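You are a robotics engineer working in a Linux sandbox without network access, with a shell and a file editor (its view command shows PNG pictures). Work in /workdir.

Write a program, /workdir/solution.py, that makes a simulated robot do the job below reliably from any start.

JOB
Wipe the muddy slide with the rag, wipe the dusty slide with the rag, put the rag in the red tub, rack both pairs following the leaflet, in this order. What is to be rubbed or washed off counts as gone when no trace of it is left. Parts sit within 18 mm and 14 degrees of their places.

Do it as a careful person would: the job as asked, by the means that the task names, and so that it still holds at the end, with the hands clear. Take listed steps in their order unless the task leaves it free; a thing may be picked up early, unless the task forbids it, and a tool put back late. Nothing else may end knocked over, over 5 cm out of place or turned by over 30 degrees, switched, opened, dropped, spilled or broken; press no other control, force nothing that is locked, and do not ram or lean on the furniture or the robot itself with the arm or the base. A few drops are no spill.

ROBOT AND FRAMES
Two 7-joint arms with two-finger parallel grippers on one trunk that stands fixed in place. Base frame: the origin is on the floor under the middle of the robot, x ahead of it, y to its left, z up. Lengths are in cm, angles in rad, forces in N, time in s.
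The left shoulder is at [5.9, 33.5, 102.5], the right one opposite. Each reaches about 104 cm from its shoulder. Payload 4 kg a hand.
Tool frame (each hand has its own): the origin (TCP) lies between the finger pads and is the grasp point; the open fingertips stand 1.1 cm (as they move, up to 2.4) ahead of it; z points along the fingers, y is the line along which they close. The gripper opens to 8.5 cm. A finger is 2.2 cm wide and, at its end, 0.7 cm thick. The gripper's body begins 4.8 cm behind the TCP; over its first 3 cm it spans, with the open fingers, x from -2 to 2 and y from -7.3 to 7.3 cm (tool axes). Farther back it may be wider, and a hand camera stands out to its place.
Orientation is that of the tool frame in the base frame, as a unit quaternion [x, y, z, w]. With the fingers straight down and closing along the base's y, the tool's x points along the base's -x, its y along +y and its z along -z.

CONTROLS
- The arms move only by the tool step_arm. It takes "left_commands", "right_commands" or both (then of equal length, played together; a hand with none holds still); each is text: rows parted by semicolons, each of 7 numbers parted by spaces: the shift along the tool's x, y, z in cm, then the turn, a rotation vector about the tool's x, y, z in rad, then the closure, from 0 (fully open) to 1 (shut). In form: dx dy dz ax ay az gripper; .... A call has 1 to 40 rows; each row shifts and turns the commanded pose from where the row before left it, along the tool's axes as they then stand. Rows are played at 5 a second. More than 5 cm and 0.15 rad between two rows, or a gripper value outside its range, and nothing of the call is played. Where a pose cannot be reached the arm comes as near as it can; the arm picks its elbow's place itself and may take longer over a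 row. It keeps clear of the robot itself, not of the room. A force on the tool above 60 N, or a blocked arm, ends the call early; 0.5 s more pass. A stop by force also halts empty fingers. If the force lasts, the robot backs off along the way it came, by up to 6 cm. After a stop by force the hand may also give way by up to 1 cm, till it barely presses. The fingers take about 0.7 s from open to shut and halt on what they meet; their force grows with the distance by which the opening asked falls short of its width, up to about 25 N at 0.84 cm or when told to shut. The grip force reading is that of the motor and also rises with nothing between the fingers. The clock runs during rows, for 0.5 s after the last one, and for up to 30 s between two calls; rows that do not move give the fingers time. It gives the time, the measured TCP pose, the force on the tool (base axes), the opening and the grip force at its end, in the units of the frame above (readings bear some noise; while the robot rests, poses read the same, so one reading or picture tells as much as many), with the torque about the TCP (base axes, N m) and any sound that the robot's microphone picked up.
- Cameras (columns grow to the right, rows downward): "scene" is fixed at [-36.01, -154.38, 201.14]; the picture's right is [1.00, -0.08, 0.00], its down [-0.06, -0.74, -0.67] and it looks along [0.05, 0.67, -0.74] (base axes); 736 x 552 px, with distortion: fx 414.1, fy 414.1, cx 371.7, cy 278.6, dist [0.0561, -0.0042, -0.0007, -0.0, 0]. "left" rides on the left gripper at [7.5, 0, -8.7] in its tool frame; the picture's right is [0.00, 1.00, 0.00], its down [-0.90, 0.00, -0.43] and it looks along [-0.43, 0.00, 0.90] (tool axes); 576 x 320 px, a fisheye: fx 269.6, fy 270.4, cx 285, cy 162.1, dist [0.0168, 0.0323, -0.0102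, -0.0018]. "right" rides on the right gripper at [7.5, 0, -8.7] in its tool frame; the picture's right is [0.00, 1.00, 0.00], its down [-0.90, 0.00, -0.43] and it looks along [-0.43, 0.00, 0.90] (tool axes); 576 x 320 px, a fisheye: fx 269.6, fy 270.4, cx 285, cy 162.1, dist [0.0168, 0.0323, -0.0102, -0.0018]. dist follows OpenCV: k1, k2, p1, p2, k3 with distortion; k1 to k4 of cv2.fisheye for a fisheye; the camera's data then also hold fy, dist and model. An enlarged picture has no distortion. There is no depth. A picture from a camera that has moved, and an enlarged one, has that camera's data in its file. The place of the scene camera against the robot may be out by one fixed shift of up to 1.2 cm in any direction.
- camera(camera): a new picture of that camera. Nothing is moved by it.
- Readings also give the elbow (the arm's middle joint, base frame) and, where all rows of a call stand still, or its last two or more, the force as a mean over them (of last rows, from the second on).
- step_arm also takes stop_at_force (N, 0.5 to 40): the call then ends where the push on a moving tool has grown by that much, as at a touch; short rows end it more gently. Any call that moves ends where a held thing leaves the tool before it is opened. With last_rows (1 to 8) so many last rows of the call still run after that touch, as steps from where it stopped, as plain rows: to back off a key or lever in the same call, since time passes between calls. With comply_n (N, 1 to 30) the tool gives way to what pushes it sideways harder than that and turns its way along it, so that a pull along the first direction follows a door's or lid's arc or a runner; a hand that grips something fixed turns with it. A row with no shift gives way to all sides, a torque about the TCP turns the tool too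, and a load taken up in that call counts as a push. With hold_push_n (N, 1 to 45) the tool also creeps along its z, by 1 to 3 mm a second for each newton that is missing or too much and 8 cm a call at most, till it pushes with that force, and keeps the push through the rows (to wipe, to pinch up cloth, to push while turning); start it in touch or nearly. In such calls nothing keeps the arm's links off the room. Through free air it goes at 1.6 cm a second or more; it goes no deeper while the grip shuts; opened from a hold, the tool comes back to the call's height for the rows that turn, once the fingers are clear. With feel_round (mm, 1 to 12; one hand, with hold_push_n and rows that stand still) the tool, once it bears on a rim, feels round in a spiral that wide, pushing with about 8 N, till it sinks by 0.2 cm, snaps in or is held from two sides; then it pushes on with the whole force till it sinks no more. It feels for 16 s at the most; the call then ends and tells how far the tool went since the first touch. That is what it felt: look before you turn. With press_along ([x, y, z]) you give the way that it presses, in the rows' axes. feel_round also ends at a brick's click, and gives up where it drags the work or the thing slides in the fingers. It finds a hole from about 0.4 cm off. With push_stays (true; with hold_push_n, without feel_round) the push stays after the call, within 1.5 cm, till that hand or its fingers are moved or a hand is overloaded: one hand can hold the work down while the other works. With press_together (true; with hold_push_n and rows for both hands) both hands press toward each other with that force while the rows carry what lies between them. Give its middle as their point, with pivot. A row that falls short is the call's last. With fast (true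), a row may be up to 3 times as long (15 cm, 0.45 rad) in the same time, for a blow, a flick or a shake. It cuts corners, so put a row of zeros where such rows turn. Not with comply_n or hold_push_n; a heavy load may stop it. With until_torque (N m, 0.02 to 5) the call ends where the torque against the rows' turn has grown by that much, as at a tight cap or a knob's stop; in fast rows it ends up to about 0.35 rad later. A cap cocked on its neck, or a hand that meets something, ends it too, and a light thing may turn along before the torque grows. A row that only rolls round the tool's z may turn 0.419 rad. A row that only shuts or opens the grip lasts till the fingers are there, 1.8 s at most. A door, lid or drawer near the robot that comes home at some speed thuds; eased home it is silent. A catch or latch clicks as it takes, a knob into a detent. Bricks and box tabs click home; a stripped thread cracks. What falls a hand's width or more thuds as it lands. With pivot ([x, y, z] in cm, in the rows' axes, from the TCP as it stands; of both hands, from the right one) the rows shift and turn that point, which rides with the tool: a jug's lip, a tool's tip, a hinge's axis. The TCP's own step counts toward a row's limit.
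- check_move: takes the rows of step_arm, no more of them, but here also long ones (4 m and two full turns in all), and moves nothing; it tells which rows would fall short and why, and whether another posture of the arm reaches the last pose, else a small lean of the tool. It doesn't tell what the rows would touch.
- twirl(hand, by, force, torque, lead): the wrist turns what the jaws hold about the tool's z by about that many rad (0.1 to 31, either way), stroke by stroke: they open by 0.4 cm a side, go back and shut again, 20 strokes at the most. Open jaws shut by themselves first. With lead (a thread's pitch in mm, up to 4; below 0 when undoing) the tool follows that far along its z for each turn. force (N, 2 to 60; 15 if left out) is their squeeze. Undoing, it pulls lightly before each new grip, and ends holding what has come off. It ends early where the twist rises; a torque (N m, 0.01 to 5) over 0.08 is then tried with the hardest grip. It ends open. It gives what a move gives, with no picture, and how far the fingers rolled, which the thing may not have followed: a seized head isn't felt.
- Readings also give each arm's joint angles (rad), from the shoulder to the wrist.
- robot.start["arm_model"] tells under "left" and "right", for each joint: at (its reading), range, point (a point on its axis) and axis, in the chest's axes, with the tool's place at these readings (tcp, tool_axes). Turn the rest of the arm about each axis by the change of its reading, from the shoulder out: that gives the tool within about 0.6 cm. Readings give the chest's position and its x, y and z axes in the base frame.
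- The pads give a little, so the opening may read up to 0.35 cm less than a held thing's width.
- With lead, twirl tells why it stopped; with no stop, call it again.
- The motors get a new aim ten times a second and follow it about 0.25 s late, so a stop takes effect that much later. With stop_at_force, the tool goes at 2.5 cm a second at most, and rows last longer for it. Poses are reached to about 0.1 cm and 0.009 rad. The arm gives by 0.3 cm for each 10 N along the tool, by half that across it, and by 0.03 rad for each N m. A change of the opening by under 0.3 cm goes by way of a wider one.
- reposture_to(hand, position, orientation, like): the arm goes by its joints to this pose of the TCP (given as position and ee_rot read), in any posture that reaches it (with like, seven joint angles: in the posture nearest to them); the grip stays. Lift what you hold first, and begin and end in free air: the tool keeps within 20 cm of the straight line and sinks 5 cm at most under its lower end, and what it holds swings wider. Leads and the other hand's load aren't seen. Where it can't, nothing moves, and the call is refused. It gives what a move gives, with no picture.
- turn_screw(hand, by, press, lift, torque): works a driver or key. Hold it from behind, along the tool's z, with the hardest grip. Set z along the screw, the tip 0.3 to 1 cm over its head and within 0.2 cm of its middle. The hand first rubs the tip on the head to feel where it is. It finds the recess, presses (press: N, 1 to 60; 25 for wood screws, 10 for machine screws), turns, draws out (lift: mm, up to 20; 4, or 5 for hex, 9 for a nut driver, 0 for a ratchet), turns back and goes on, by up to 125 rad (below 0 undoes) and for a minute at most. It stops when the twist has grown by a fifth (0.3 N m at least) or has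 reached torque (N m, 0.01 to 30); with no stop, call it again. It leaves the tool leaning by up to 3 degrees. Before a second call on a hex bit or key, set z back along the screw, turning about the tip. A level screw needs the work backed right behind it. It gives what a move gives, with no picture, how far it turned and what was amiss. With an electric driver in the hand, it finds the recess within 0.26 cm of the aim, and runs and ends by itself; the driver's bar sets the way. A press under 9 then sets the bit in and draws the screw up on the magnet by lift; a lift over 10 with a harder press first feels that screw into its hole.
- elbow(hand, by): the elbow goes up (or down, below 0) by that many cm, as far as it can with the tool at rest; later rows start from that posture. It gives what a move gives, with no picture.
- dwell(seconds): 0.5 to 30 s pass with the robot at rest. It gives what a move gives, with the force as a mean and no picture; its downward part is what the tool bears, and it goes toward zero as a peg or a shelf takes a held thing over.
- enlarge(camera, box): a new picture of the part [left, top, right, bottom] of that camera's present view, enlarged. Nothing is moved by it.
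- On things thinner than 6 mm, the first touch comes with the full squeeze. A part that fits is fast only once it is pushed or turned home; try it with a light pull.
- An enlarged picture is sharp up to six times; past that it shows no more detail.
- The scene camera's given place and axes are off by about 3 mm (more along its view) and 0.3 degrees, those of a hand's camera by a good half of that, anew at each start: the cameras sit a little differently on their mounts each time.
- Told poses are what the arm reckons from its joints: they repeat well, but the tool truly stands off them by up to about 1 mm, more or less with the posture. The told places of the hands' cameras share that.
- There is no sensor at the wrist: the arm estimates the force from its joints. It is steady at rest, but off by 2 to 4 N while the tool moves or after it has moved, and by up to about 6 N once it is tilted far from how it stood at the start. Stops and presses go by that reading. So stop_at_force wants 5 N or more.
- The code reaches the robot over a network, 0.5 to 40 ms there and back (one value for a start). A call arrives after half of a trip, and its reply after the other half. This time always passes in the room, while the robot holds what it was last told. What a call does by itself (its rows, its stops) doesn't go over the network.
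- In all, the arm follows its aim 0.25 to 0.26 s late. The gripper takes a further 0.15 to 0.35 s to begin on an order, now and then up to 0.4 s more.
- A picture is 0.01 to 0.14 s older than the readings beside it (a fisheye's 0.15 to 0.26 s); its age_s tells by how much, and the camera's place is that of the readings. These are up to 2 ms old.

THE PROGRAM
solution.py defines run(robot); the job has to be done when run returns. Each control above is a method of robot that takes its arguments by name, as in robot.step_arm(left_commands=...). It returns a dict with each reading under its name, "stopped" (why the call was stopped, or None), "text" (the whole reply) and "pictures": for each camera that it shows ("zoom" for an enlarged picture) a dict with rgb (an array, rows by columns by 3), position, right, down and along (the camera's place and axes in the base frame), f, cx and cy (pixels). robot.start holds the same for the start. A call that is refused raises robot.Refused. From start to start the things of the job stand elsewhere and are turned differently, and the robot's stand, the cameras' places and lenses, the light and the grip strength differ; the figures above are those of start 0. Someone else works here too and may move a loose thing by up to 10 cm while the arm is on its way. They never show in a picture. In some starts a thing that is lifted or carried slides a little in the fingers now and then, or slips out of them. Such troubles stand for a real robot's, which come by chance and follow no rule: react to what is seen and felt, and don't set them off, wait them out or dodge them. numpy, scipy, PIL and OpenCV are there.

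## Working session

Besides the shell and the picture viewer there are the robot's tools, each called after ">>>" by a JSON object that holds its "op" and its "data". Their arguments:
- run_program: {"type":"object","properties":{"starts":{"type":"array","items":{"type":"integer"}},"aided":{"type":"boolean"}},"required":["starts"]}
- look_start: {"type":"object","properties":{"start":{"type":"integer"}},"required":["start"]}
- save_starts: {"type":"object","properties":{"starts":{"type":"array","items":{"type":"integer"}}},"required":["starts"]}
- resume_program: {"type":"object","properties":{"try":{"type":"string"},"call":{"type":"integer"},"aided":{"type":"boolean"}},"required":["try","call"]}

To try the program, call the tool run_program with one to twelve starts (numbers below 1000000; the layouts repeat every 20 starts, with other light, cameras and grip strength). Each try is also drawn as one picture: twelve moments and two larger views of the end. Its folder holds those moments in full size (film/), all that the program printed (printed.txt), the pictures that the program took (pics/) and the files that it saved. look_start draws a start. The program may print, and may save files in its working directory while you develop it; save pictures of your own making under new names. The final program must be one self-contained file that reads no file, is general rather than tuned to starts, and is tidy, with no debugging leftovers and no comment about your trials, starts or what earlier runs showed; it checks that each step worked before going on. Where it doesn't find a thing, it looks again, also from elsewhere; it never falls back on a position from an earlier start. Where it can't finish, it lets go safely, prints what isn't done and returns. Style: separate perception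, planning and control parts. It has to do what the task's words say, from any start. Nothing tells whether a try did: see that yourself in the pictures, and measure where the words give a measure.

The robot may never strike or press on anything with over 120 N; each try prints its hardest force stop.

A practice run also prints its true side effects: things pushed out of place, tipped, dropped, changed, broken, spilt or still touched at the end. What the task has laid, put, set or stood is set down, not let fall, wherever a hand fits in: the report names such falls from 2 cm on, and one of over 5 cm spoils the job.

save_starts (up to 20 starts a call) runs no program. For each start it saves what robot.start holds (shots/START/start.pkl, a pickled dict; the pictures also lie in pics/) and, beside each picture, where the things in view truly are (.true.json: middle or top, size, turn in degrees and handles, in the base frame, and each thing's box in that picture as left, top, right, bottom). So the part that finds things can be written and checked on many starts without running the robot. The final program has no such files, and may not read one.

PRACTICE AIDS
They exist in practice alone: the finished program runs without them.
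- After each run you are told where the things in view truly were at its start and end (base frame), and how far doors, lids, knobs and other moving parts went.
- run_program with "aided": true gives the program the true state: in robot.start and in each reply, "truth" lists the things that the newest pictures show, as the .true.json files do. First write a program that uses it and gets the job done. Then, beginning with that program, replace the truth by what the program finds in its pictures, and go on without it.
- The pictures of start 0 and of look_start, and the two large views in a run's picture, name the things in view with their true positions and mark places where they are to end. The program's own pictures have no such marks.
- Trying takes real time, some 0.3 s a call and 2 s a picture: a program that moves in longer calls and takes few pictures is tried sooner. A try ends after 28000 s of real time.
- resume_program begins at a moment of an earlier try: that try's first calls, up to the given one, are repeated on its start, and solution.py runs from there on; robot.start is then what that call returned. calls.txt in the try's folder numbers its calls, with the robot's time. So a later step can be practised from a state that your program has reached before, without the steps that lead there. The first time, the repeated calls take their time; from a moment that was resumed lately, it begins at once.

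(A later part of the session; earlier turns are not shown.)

View /workdir/pics/m_left0.png

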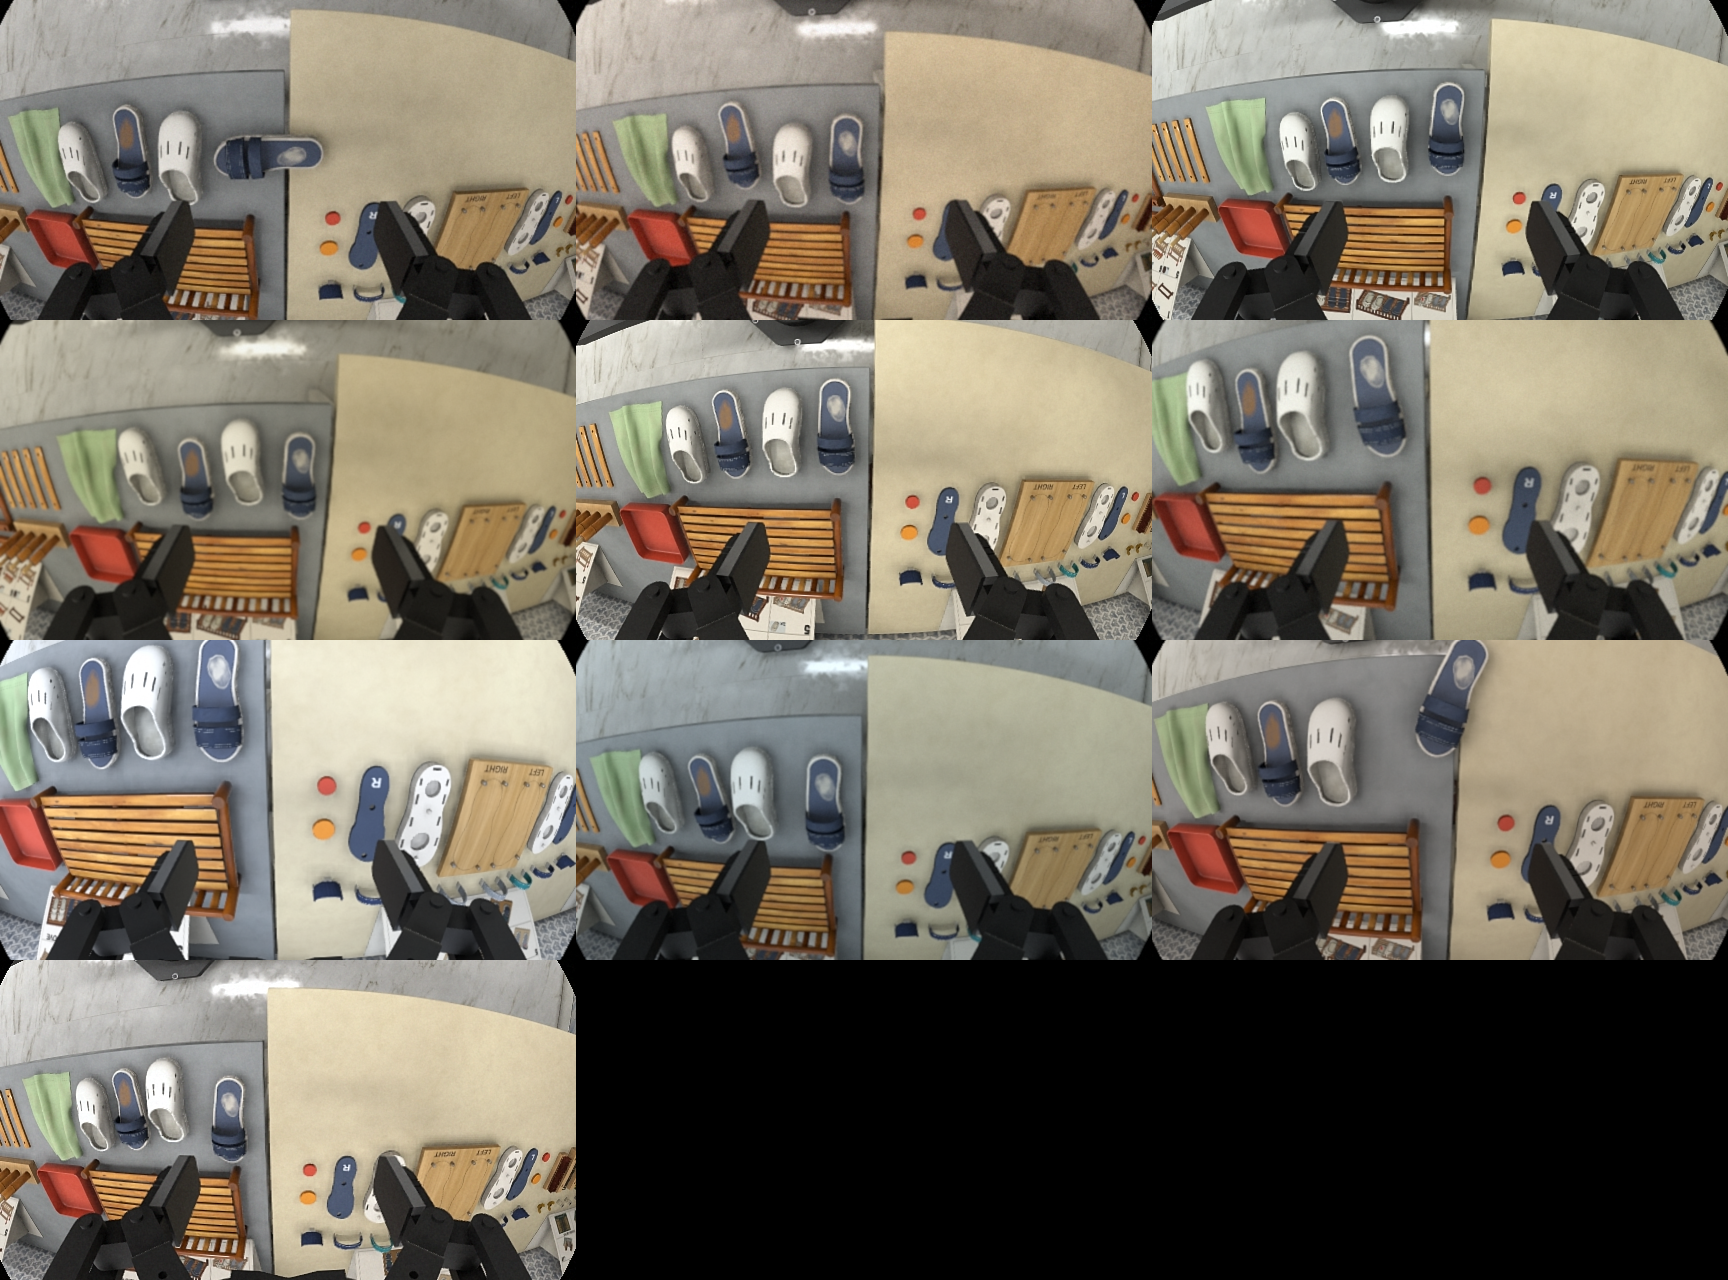

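View /workdir/pics/m_right1.png

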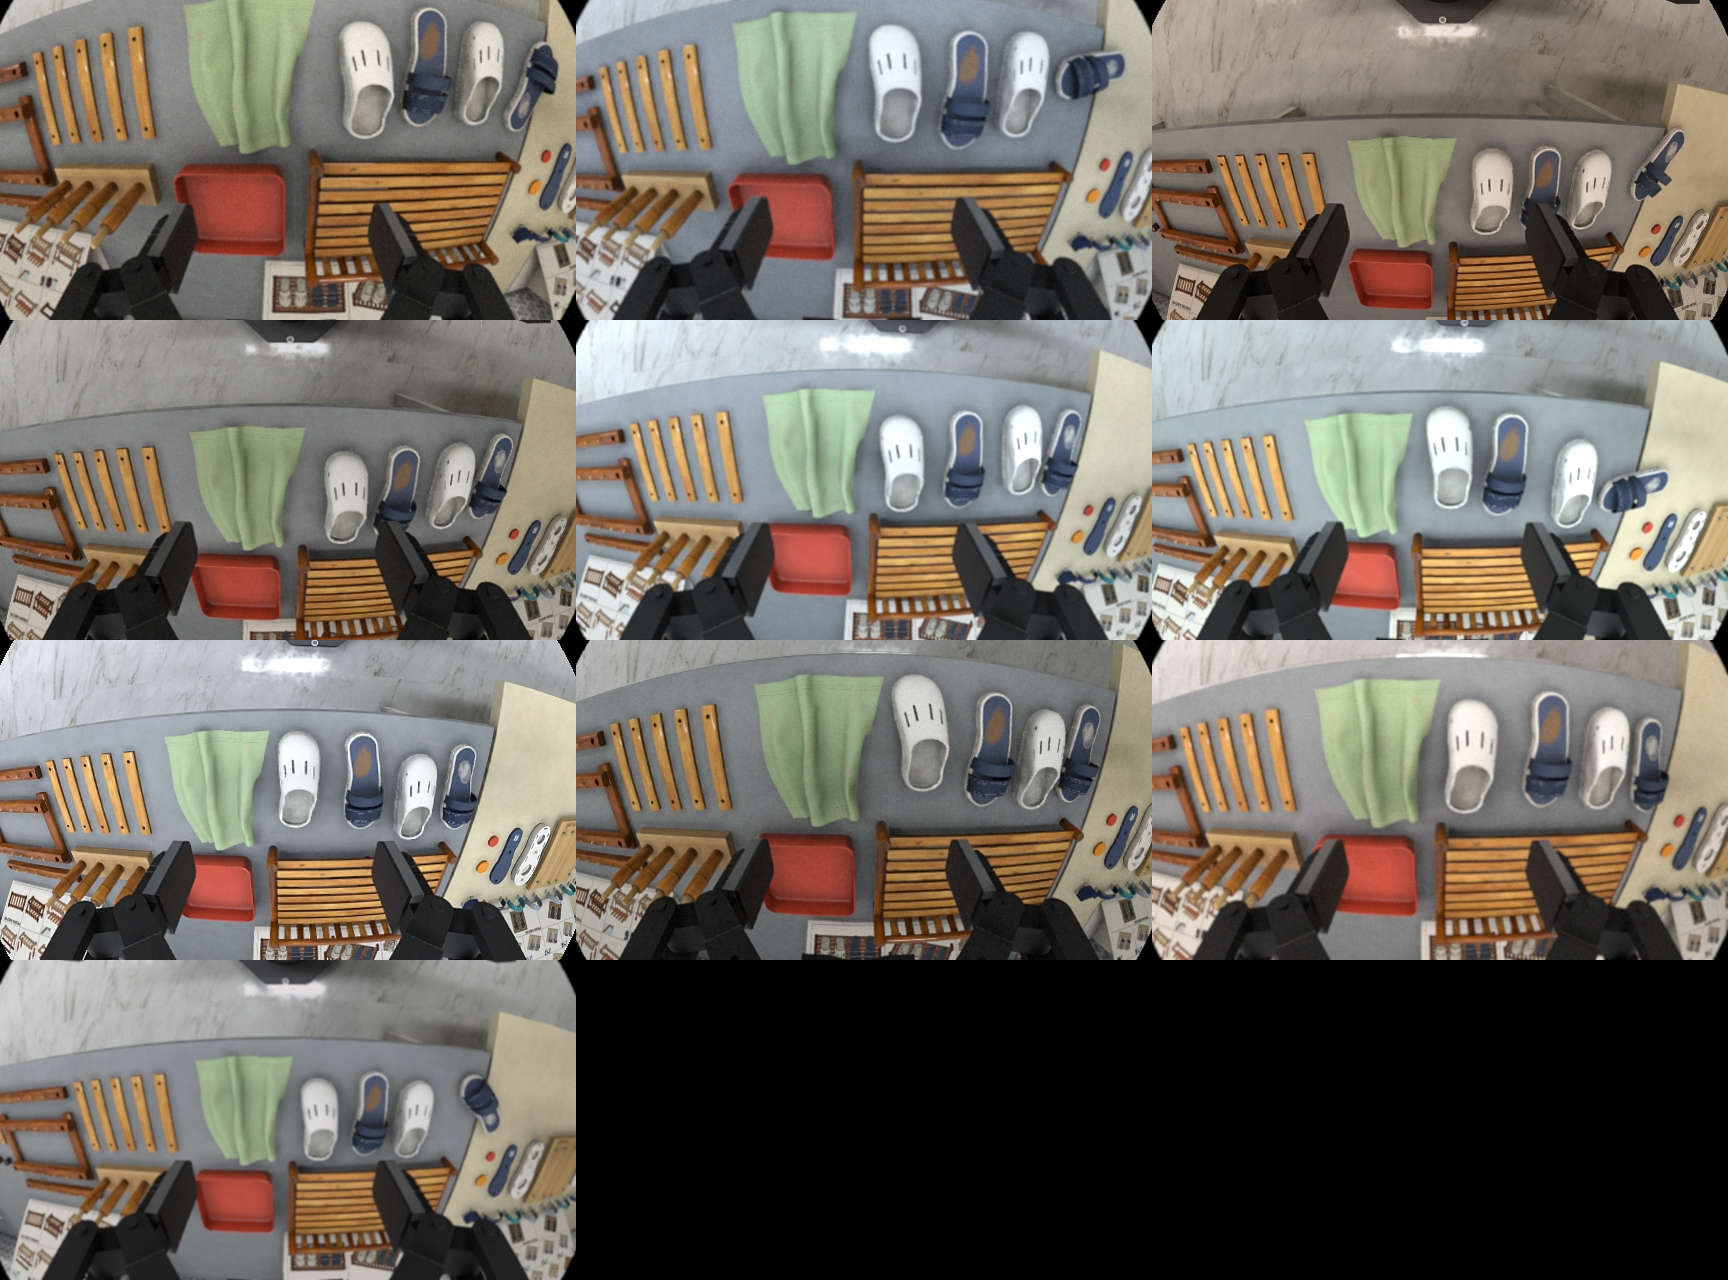

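View /workdir/pics/m_scene0.png

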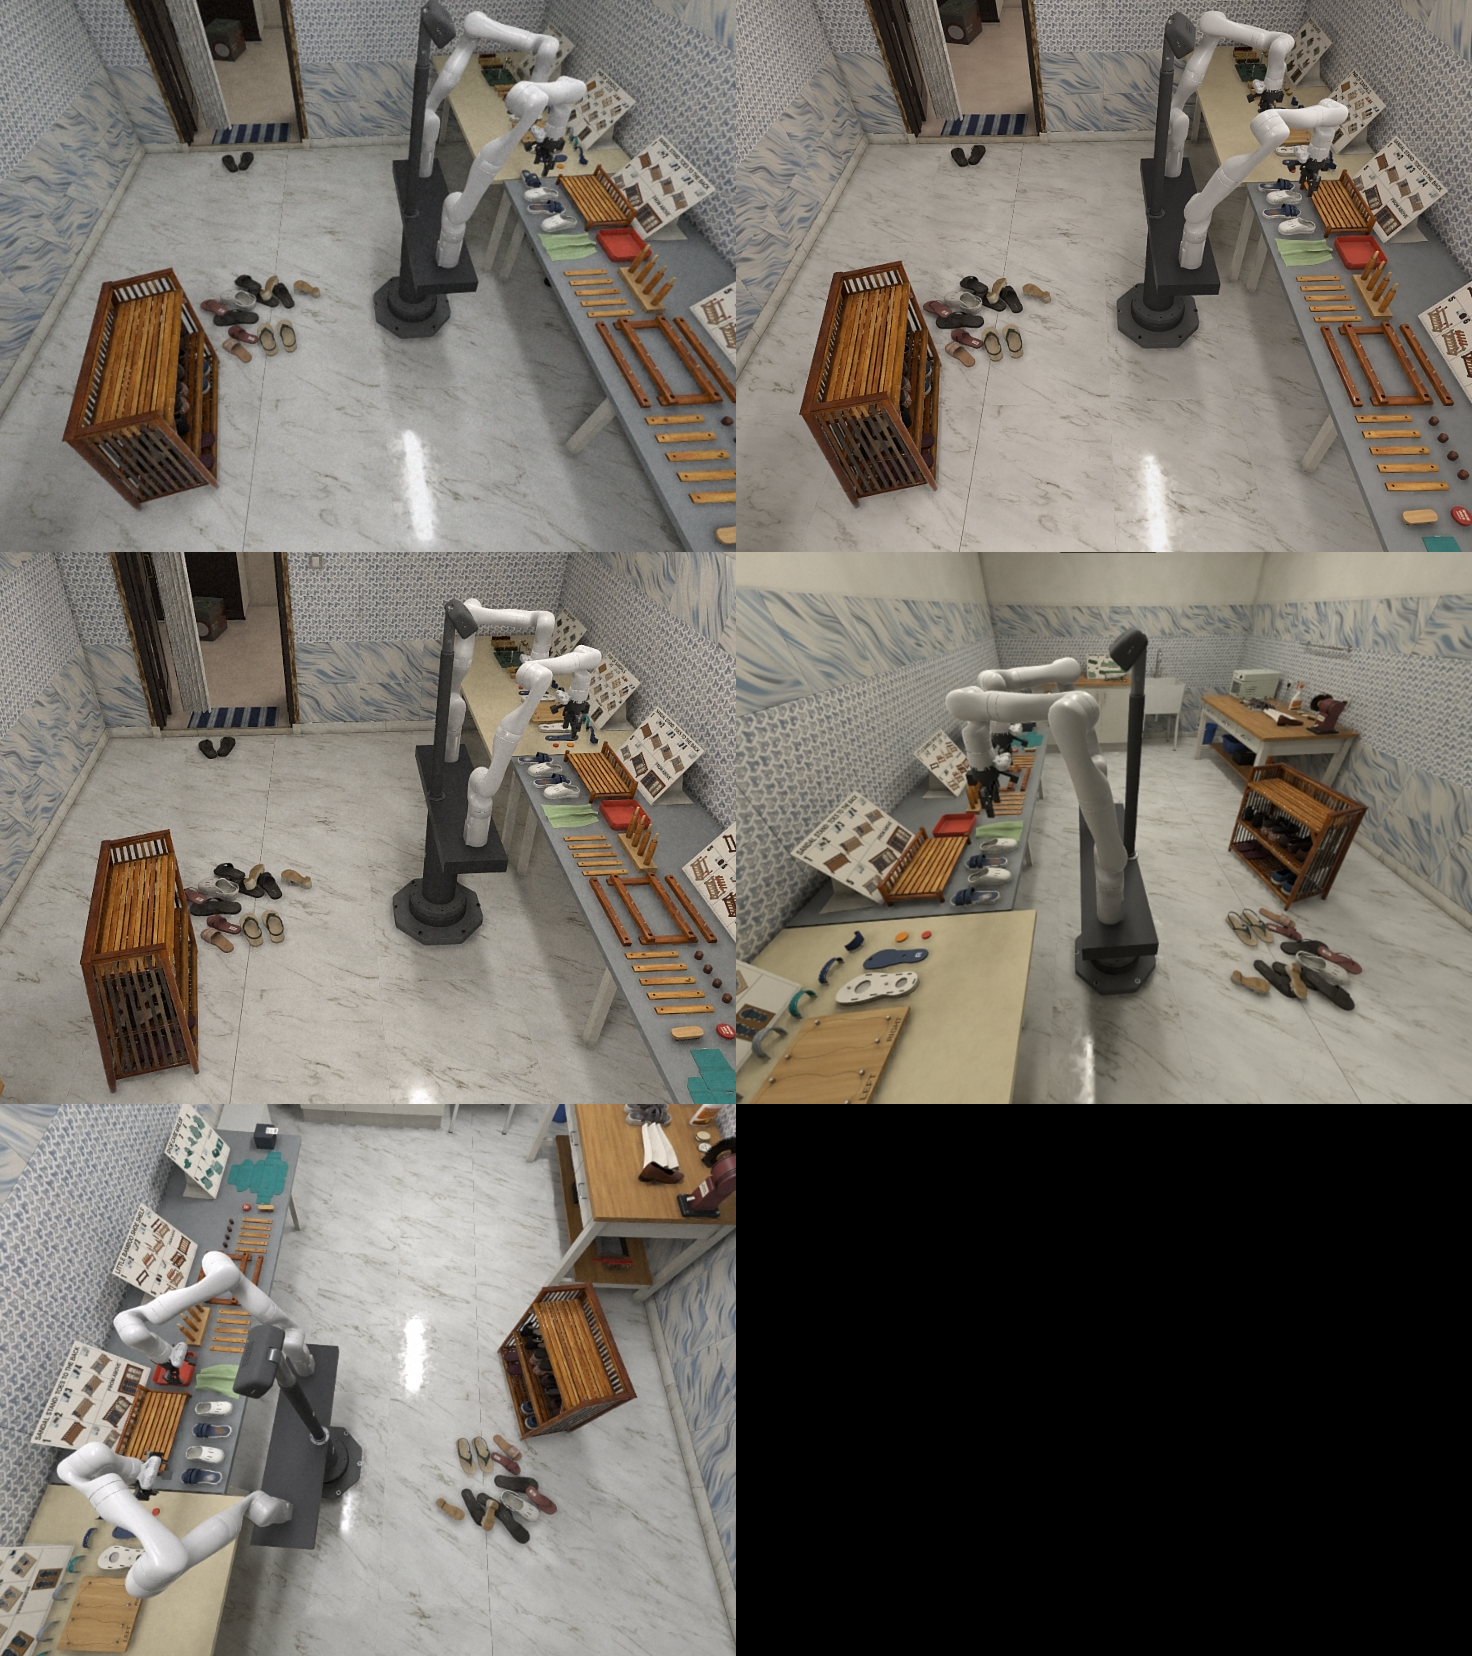

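>>> {"op": "look_start", "data": {"start": 5}}

```text
t: 0.0
left_position: [45.87, 29.2, 103.38]
left_ee_rot: [0.0, 1.0, 0.0, 0.0]
left_force: [0.0, 0.0, 0.0]
left_torque: [0.0, 0.0, 0.0]
left_width: 8.51
left_finger_force: 0.1
left_joint angles: [2.346, -0.897, 1.316, 1.651, 0.869, 1.717, 2.142]
left_elbow: [29.4, 55.51, 129.18]
right_position: [50.53, -19.95, 103.95]
right_ee_rot: [-0.001, 1.0, 0.0, 0.0]
right_force: [0.0, 0.0, 0.0]
right_torque: [0.0, 0.0, 0.0]
right_width: 8.51
right_finger_force: 0.1
right_joint angles: [-0.239, 0.515, -0.867, 1.381, 0.391, 1.421, 2.522]
right_elbow: [25.48, -38.51, 139.29]
chest position: [-0.0, -0.0, 102.48]
chest axes: [[1.0, 0.0, 0.0], [0.0, 1.0, 0.0], [0.0, 0.0, 1.0]]
pictures: runs/002_start5/pics/000_scene.png, runs/002_start5/pics/000_right.png, runs/002_start5/pics/000_left.png
```

```bash
cd /workdir; mkdir -p dev; cat > dev/base.py <<'E'
import numpy as np, cv2, pickle
from scipy.spatial.transform import Rotation as Rot

def down(yaw_deg, tilt_deg=0.0):
    """fingers down; yaw 0: tool x = -x base. tilt>0: fingers lean toward the heading (yaw) direction"""
    R0 = np.array([[-1,0,0],[0,1,0],[0,0,-1.]])
    return Rot.from_euler('z', yaw_deg, degrees=True).as_matrix() @ Rot.from_euler('y', -tilt_deg, degrees=True).as_matrix() @ R0

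class Arm:
    def __init__(s, robot, hand, st):
        s.robot, s.hand, s.st = robot, hand, st
        s.sync(); s.g = 0.0 if st['r'][hand+'_width']>8.3 else 1.0
    def sync(s):
        r = s.st['r']
        s.p = np.array(r[s.hand+'_position'], float); s.R = Rot.from_quat(r[s.hand+'_ee_rot']).as_matrix()
    def rows(s, p, R, g, step=4.0, turn=0.14, p0=None, R0=None):
        p0 = s.p if p0 is None else p0; R0 = s.R if R0 is None else R0
        rv = Rot.from_matrix(R0.T@R).as_rotvec()
        n = int(max(1, np.ceil(np.linalg.norm(p-p0)/step), np.ceil(np.linalg.norm(rv)/turn)))
        out=[]; Rc=R0
        for i in range(n):
            out.append([*(Rc.T@(p-p0)/n), *(rv/n), g]); Rc = Rc@Rot.from_rotvec(rv/n).as_matrix()
        return out
    def play(s, rows, **kw):
        for i in range(0,len(rows),40):
            txt='; '.join(' '.join(f'{v:.4f}' for v in r) for r in rows[i:i+40])
            r = s.robot.step_arm(**{s.hand+'_commands':txt}, **kw); s.st['r']=r
            if r['stopped']: print('STOP', r['stopped']); break
        s.sync()
        return r
    def go(s, p=None, R=None, g=None, step=4.0, still=1, **kw):
        s.sync()
        p = s.p if p is None else np.array(p,float); R = s.R if R is None else R
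        if g is not None: s.g=g
        r = s.play(s.rows(p,R,s.g,step)+[[0,0,0,0,0,0,s.g]]*still, **kw)
        h=s.hand
        print(h,'t',r['t'],'want',np.round(p,1),'got',r[h+'_position'],'rerr %.3f'%np.linalg.norm(Rot.from_matrix(s.R.T@R).as_rotvec()),'F',r[h+'_force'],'w',r[h+'_width'],r[h+'_finger_force'],'q',r[h+'_joint angles'])
        return r
def snap(robot, cam, name):
    r = robot.camera(camera=cam)
    pickle.dump(r, open(name+'.pkl','wb'))
    return r
E
cat dev/base.py > solution.py; cat >> solution.py <<'E'
def run(robot):
    st={'r':robot.start}
    L=Arm(robot,'left',st); R=Arm(robot,'right',st)
    print(robot.start.get('truth'))
    r=L.go([45,40,104])
    print(r['text'], r.keys(), r['pictures'].keys())
    R.go([58,3,108],down(0,35))
    r=snap(robot,'right','a')
    print(r['text'], r['truth'])
    R.go([65,0,104],down(0,35))
    r=snap(robot,'right','b')
    for box in ([150,20,420,300],[150,20,290,160],[280,20,420,160],[150,150,290,290],[280,150,420,290]):
        r=robot.enlarge(camera='right',box=box)
        print(r['text'], {k:(v.shape if k=='rgb' else v) for k,v in r['pictures']['zoom'].items()})
    R.go([55,3,104],down(0,0))
    r=snap(robot,'right','c')
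    R.go([42,0,90],down(0,0))
    r=snap(robot,'right','d')
    R.go([42,10,90],down(0,0))
    r=snap(robot,'right','e')
    R.go([42,-23,95],down(0,0))
    r=snap(robot,'right','f')
E
```

```text
(no output)
```

>>> {"op": "run_program", "data": {"starts": [5], "aided": true}}

```text
start 5: the program ran to its end; ended at 13 s after 18 calls; force stops 0; side effects: none; picture: runs/003_start5/film.png
truly, at the start (base frame, cm): rag middle [45.2, -23.6, 74.6], its own corners [[34.7, -14.5, 74.1], [35.0, -32.3, 74.1], [55.9, -28.2, 74.1], [55.1, -18.1, 74.1]], 74% lying open; muddy slide middle [45.4, 0.1, 76.8], turned -2.0 degrees; dusty slide middle [43.2, 20.9, 76.8], turned 7.0 degrees; tub top [66.5, -27.0, 74.4], turned -90.0 degrees; left small clog middle [43.7, 9.9, 76.6], turned -178.0 degrees; right small clog middle [41.6, -9.2, 76.6], turned -178.0 degrees; heel cushion middle [57.0, 36.3, 74.4], turned 90.0 degrees; bamboo post middle [62.0, -42.6, 82.9], turned -90.0 degrees; red tub middle [66.5, -27.0, 76.0], turned -90.0 degrees; ball cushion middle [64.5, 36.3, 74.4], turned 90.0 degrees; bamboo slat middle [45.6, -39.9, 74.4], turned -90.0 degrees; right footbed middle [62.6, 43.8, 74.4], turned 0.0 degrees; bamboo post middle [62.0, -48.2, 82.9], turned -90.0 degrees; bamboo sandal stand middle [66.0, 3.5, 79.0], turned -90.0 degrees; bamboo slat middle [45.7, -45.2, 74.4], turned -90.0 degrees; right sandal sole middle [62.5, 53.2, 75.4], turned 0.0 degrees
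truly, at the end (base frame, cm): rag middle [45.2, -23.6, 74.6], its own corners [[34.7, -14.5, 74.1], [35.0, -32.3, 74.1], [55.9, -28.2, 74.1], [55.1, -18.1, 74.1]], 74% lying open; muddy slide middle [45.4, 0.1, 76.8], turned -2.0 degrees; dusty slide middle [43.2, 20.9, 76.8], turned 7.0 degrees; tub top [66.5, -27.0, 74.4], turned -90.0 degrees; left small clog middle [43.7, 9.9, 76.6], turned -178.0 degrees; right small clog middle [41.6, -9.2, 76.6], turned -178.0 degrees; bamboo slat middle [45.6, -39.9, 74.4], turned -90.0 degrees; bamboo slat middle [45.7, -45.2, 74.4], turned -90.0 degrees; bamboo post middle [62.0, -42.6, 82.9], turned -90.0 degrees; red tub middle [66.5, -27.0, 76.0], turned -90.0 degrees; heel cushion middle [57.0, 36.3, 74.4], turned 90.0 degrees; bamboo slat middle [45.8, -50.5, 74.4], turned -90.0 degrees; bamboo post middle [62.0, -48.2, 82.9], turned -90.0 degrees; right footbed middle [62.6, 43.8, 74.4], turned 0.0 degrees; ball cushion middle [64.5, 36.3, 74.4], turned 90.0 degrees; right sandal sole middle [62.5, 53.2, 75.4], turned 0.0 degrees
9, 47.0, 76.2], 'size': [1.6, 7.1, 4.4], 'yaw': 0.0, 'tilt': 0, 'foot_top_z': [74.0, 78.3]}]
right t 5.0 want [ 65.   0. 104.] got [65.02, -0.05, 103.94] rerr 0.004 F [0.5, -0.7, 1.0] w 8.51 0.0 q [0.339, 0.649, -0.625, 1.264, 0.946, 1.038, 1.969]
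1.73 times; it has an f, cx and cy of its own {'position': array([ 5.3860e+01, -7.0000e-02,  1.0695e+02]), 'right': array([ 2.4e-03,  1.0e+00, -5.0e-04]), 'down': array([ 4.924e-01, -8.000e-04,  8.704e-01]), 'along': array([ 0.8704, -0.0023, -0.4925]), 'f': 466.4, 'cx': 287.8, 'cy': 293.0, 'age_s': 0.19, 'rgb': (576, 576, 3)}
3.44 times; it has an f, cx and cy of its own {'position': array([ 5.3870e+01, -7.0000e-02,  1.0695e+02]), 'right': array([ 2.3e-03,  1.0e+00, -5.0e-04]), 'down': array([ 4.923e-01, -8.000e-04,  8.704e-01]), 'along': array([ 0.8704, -0.0022, -0.4924]), 'f': 928.0, 'cx': 556.3, 'cy': 583.1, 'age_s': 0.187, 'rgb': (576, 576, 3)}
3.44 times; it has an f, cx and cy of its own {'position': array([ 5.3870e+01, -7.0000e-02,  1.0695e+02]), 'right': array([ 2.3e-03,  1.0e+00, -5.0e-04]), 'down': array([ 4.922e-01, -7.000e-04,  8.705e-01]), 'along': array([ 0.8705, -0.0022, -0.4923]), 'f': 928.0, 'cx': 19.3, 'cy': 583.1, 'age_s': 0.184, 'rgb': (576, 576, 3)}
3.52 times; it has an f, cx and cy of its own {'position': array([ 5.3870e+01, -7.0000e-02,  1.0695e+02]), 'right': array([ 2.3e-03,  1.0e+00, -6.0e-04]), 'down': array([ 4.922e-01, -7.000e-04,  8.705e-01]), 'along': array([ 0.8705, -0.0022, -0.4923]), 'f': 948.5, 'cx': 556.9, 'cy': 47.6, 'age_s': 0.181, 'rgb': (576, 576, 3)}
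3.52 times; it has an f, cx and cy of its own {'position': array([ 5.3880e+01, -7.0000e-02,  1.0695e+02]), 'right': array([ 2.3e-03,  1.0e+00, -6.0e-04]), 'down': array([ 4.921e-01, -7.000e-04,  8.706e-01]), 'along': array([ 0.8705, -0.0023, -0.4922]), 'f': 948.5, 'cx': 18.7, 'cy': 47.6, 'age_s': 0.188, 'rgb': (576, 576, 3)}
right t 6.8 want [ 55.   3. 104.] got [54.91, 2.94, 104.06] rerr 0.010 F [-0.6, 0.3, -0.5] w 8.51 0.1 q [0.4, 0.86, -0.764, 0.709, 0.555, 1.709, 2.278]
right t 8.6 want [42.  0. 90.] got [42.07, -0.05, 89.98] rerr 0.005 F [-0.2, 0.1, -0.8] w 8.51 0.0 q [0.262, 0.712, -0.812, 1.566, 0.564, 1.11, 1.934]
right t 10.0 want [42. 10. 90.] got [42.01, 10.01, 89.94] rerr 0.008 F [0.3, 0.3, -0.2] w 8.51 0.1 q [0.503, 0.848, -0.763, 1.267, 0.579, 1.25, 1.866]
right t 12.5 want [ 42. -23.  95.] got [42.09, -22.98, 94.92] rerr 0.004 F [-0.2, 0.2, -0.6] w 8.51 0.1 q [-0.447, 0.436, -0.979, 1.859, 0.408, 1.065, 2.447]
```

View /workdir/runs/002_start5/pics/000_left.png

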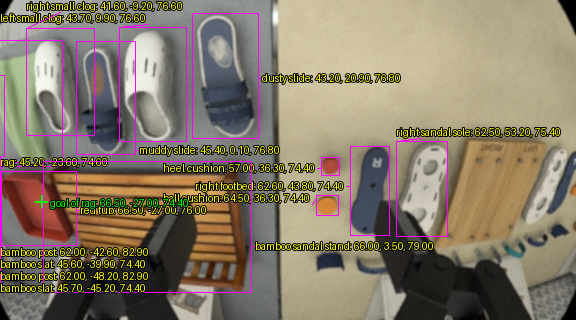

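```bash
cd /workdir/runs/003_start5; ls . pics film; cat calls.txt | cut -c1-200; head -c 3000 printed.txt
```

```text
.:
a.pkl
b.pkl
c.pkl
calls.txt
d.pkl
e.pkl
f.pkl
film
film.png
pics
printed.txt
solution.py

film:
00_0s.png
01_0s.png
02_5s.png
03_5s.png
04_5s.png
05_5s.png
06_13s.png
07_13s.png
08_13s.png
09_13s.png
10_13s.png
11_13s.png

pics:
000_left.json
000_left.png
000_right.json
000_right.png
000_scene.json
000_scene.png
003_right.json
003_right.png
005_right.json
005_right.png
006_zoom.json
006_zoom.png
007_zoom.json
007_zoom.png
009_zoom.json
009_zoom.png
010_zoom.json
010_zoom.png
011_zoom.json
011_zoom.png
013_right.json
013_right.png
015_right.json
015_right.png
017_right.json
017_right.png
020_right.json
020_right.png
1 1.3 s step_arm
2 3.6 s step_arm
3 3.6 s camera
4 5.0 s step_arm
5 5.0 s camera
6 5.0 s enlarge
7 5.0 s enlarge
8 5.1 s enlarge
9 5.1 s enlarge
10 5.1 s enlarge
11 6.8 s step_arm
12 6.9 s camera
13 8.6 s step_arm
14 8.6 s camera
15 10.0 s step_arm
16 10.0 s camera
17 12.5 s step_arm
18 12.5 s camera
[{'name': 'rag', 'centre': [45.2, -23.6, 74.6], 'corners': [[34.7, -14.5, 74.1], [35.0, -32.3, 74.1], [55.9, -28.2, 74.1], [55.0, -17.7, 75.2]], 'top_z': 76.4, 'own_corners': [[34.7, -14.5, 74.1], [35.0, -32.3, 74.1], [55.9, -28.2, 74.1], [55.1, -18.1, 74.1]], 'lies_open': 0.74}, {'name': 'muddy slide', 'centre': [45.4, 0.1, 76.8], 'size': [17.2, 6.6, 5.6], 'yaw': -2.0, 'tilt': 0, 'foot_top_z': [74.0, 79.6]}, {'name': 'dusty slide', 'centre': [43.2, 20.9, 76.8], 'size': [17.2, 6.6, 5.6], 'yaw': 7.0, 'tilt': 0, 'foot_top_z': [74.0, 79.6]}, {'name': 'tub', 'top': [66.5, -27.0, 74.4], 'size': [16.4, 15.4], 'yaw': -90.0}, {'name': 'left small clog', 'centre': [43.7, 9.9, 76.6], 'size': [16.1, 6.5, 5.1], 'yaw': -178.0, 'tilt': 0, 'foot_top_z': [74.0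, 79.1]}, {'name': 'right small clog', 'centre': [41.6, -9.2, 76.6], 'size': [16.1, 6.5, 5.1], 'yaw': -178.0, 'tilt': 0, 'foot_top_z': [74.0, 79.1]}, {'name': 'heel cushion', 'centre': [57.0, 36.3, 74.4], 'size': [2.8, 2.8, 0.9], 'yaw': 90.0, 'tilt': 0, 'foot_top_z': [74.0, 74.9]}, {'name': 'bamboo post', 'centre': [62.0, -42.6, 82.9], 'size': [2.3, 2.4, 16.4], 'yaw': -90.0, 'tilt': 0, 'foot_top_z': [74.7, 91.1]}, {'name': 'red tub', 'centre': [66.5, -27.0, 76.0], 'size': [17.0, 16.0, 4.0], 'yaw': -90.0, 'tilt': 0, 'foot_top_z': [74.0, 78.0]}, {'name': 'ball cushion', 'centre': [64.5, 36.3, 74.4], 'size': [3.6, 3.6, 0.9], 'yaw': 90.0, 'tilt': 0, 'foot_top_z': [74.0, 74.9]}, {'name': 'bamboo slat', 'centre': [45.6, -39.9, 74.4], 'size': [2.3, 17.0, 0.9], 'yaw': -90.0, 'tilt': 0, 'foot_top_z': [74.0, 74.9]}, {'name': 'right footbed', 'centre': [62.6, 43.8, 74.4], 'size': [17.4, 6.2, 0.8], 'yaw': 0.0, 'tilt': 0, 'foot_top_z': [74.0, 74.8]}, {'name': 'bamboo post', 'centre': [62.0, -48.2, 82.9], 'size': [2.3, 2.4, 16.4], 'yaw': -90.0, 'tilt': 0, 'foot_top_z': [74.7, 91.1]}, {'name': 'bamboo sandal stand', 'centre': [66.0, 3.5, 79.0], 'size': [37.6, 19.6, 10.0], 'yaw': -90.0, 'tilt': 0, 'foot_top_z': [74.0, 84.0]}, {'name': 'bamboo slat', 'centre': [45.7, -45.2, 74.4], 'size': [2.3, 17.0, 0.9], 'yaw': -90.0, 'tilt': 0, 'foot_top_z': [74.0, 74.9]}, {'name': 'right sandal sole', 'centre': [62.5, 53.2, 75.4], 'size': [19.4, 8.0, 2.8], 'yaw': 0.0, 'tilt': 0, 'foot_top_z': [74.0, 76.8]}]
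left t 1.3 want [ 45.  40. 104.] got [44.95, 40.02, 104.05] rerr 0.003 F [-0.1, -0.1, 0.6] w 8.51 0.1 q [2.075, -0.918, 1.265, 1.648, 0.881, 1.761, 2.386]
t: 1.3
left_position: [44.95, 40.02, 104.05]
left_ee_rot: [-0.001, 1.0, -0.001, 0.0]
left_force: [-0.1, -0.1, 0.6]
left_torque: [-0.07, -0.11, 0.07]
left_width: 8.51
left_finger_force: 0.1
left_joint angles: [2.075, -0.918, 1.265, 1.648, 0.881, 1.761, 2.386]
left_elbow: [22.9, 61.5, 128.51]
right_position: [50.53, -19.93, 103.96]
right_ee_rot: [-0.001, 1.0, 0.0, 0.0]
right_force: [0.6, 0.1, -0.2]
right_torque: [-0.03, 0.05, 0.0]
right_width: 8.51
right_finger_force: 0.0
right_joint angles: [-0.239, 0.515, -0.867, 1.381, 0.391, 1.421, 2.522]
right_elbow: [25.48, -38.51, 139.29]
left
```

View /workdir/runs/003_start5/film.png

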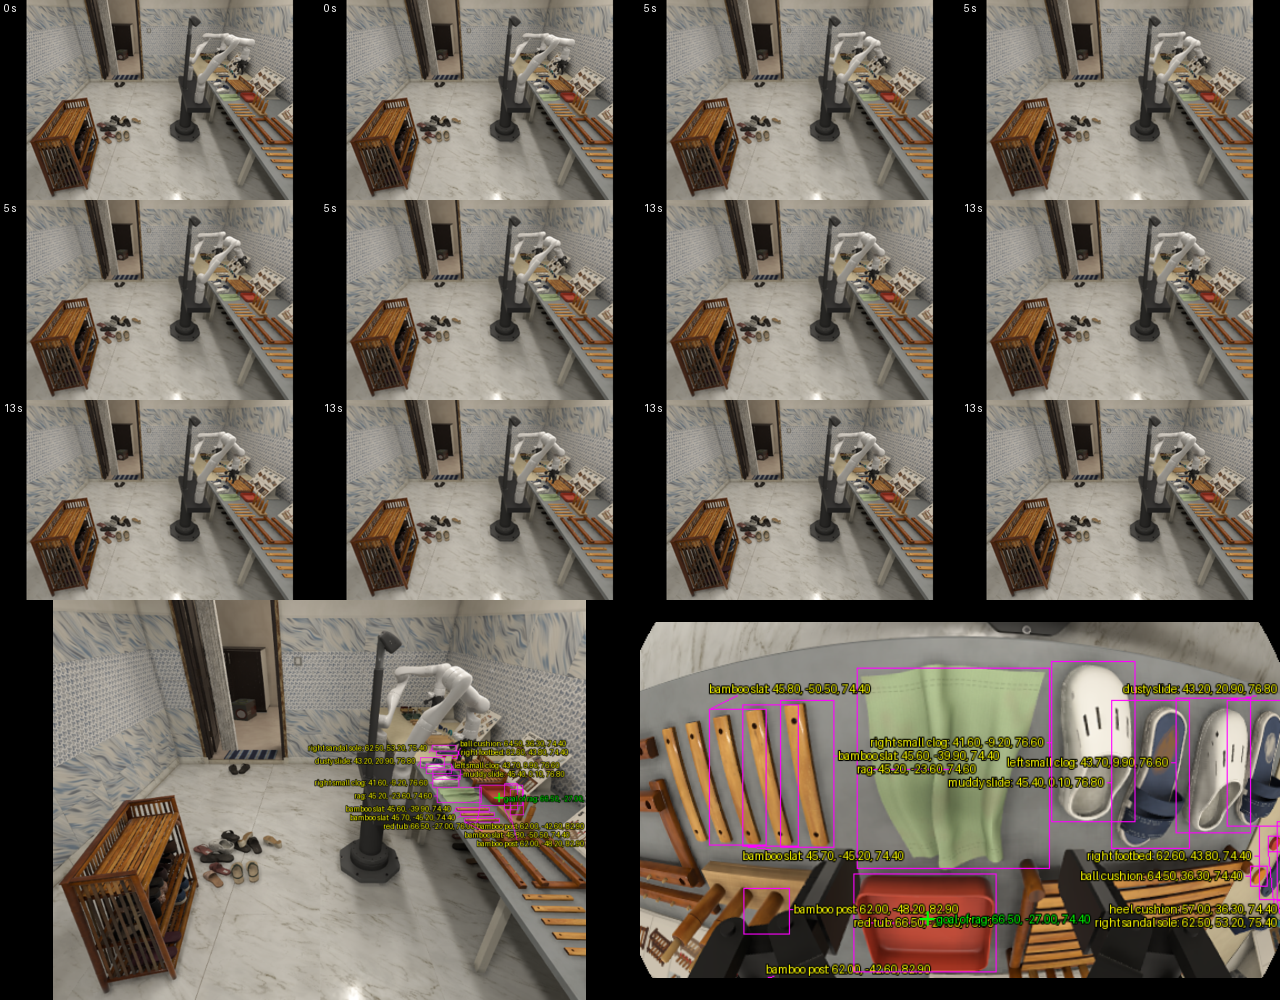

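```bash
cd /workdir/runs/003_start5; python -c "
from PIL import Image
import numpy as np
L=lambda n:np.array(Image.open('pics/'+n+'.png').convert('RGB'))[::-1,::-1]
Image.fromarray(np.vstack([np.hstack([L('011_zoom'),L('010_zoom')]),np.hstack([L('009_zoom'),L('007_zoom')])])).save('/workdir/pics/leaf.png')
Image.fromarray(np.vstack([np.hstack([L('003_right'),L('005_right')]),np.hstack([L('013_right'),L('015_right')]),np.hstack([L('017_right'),L('020_right')])])).resize((1728,1440),Image.BICUBIC).save('/workdir/pics/v.png')
"
```

```text
(no output)
```

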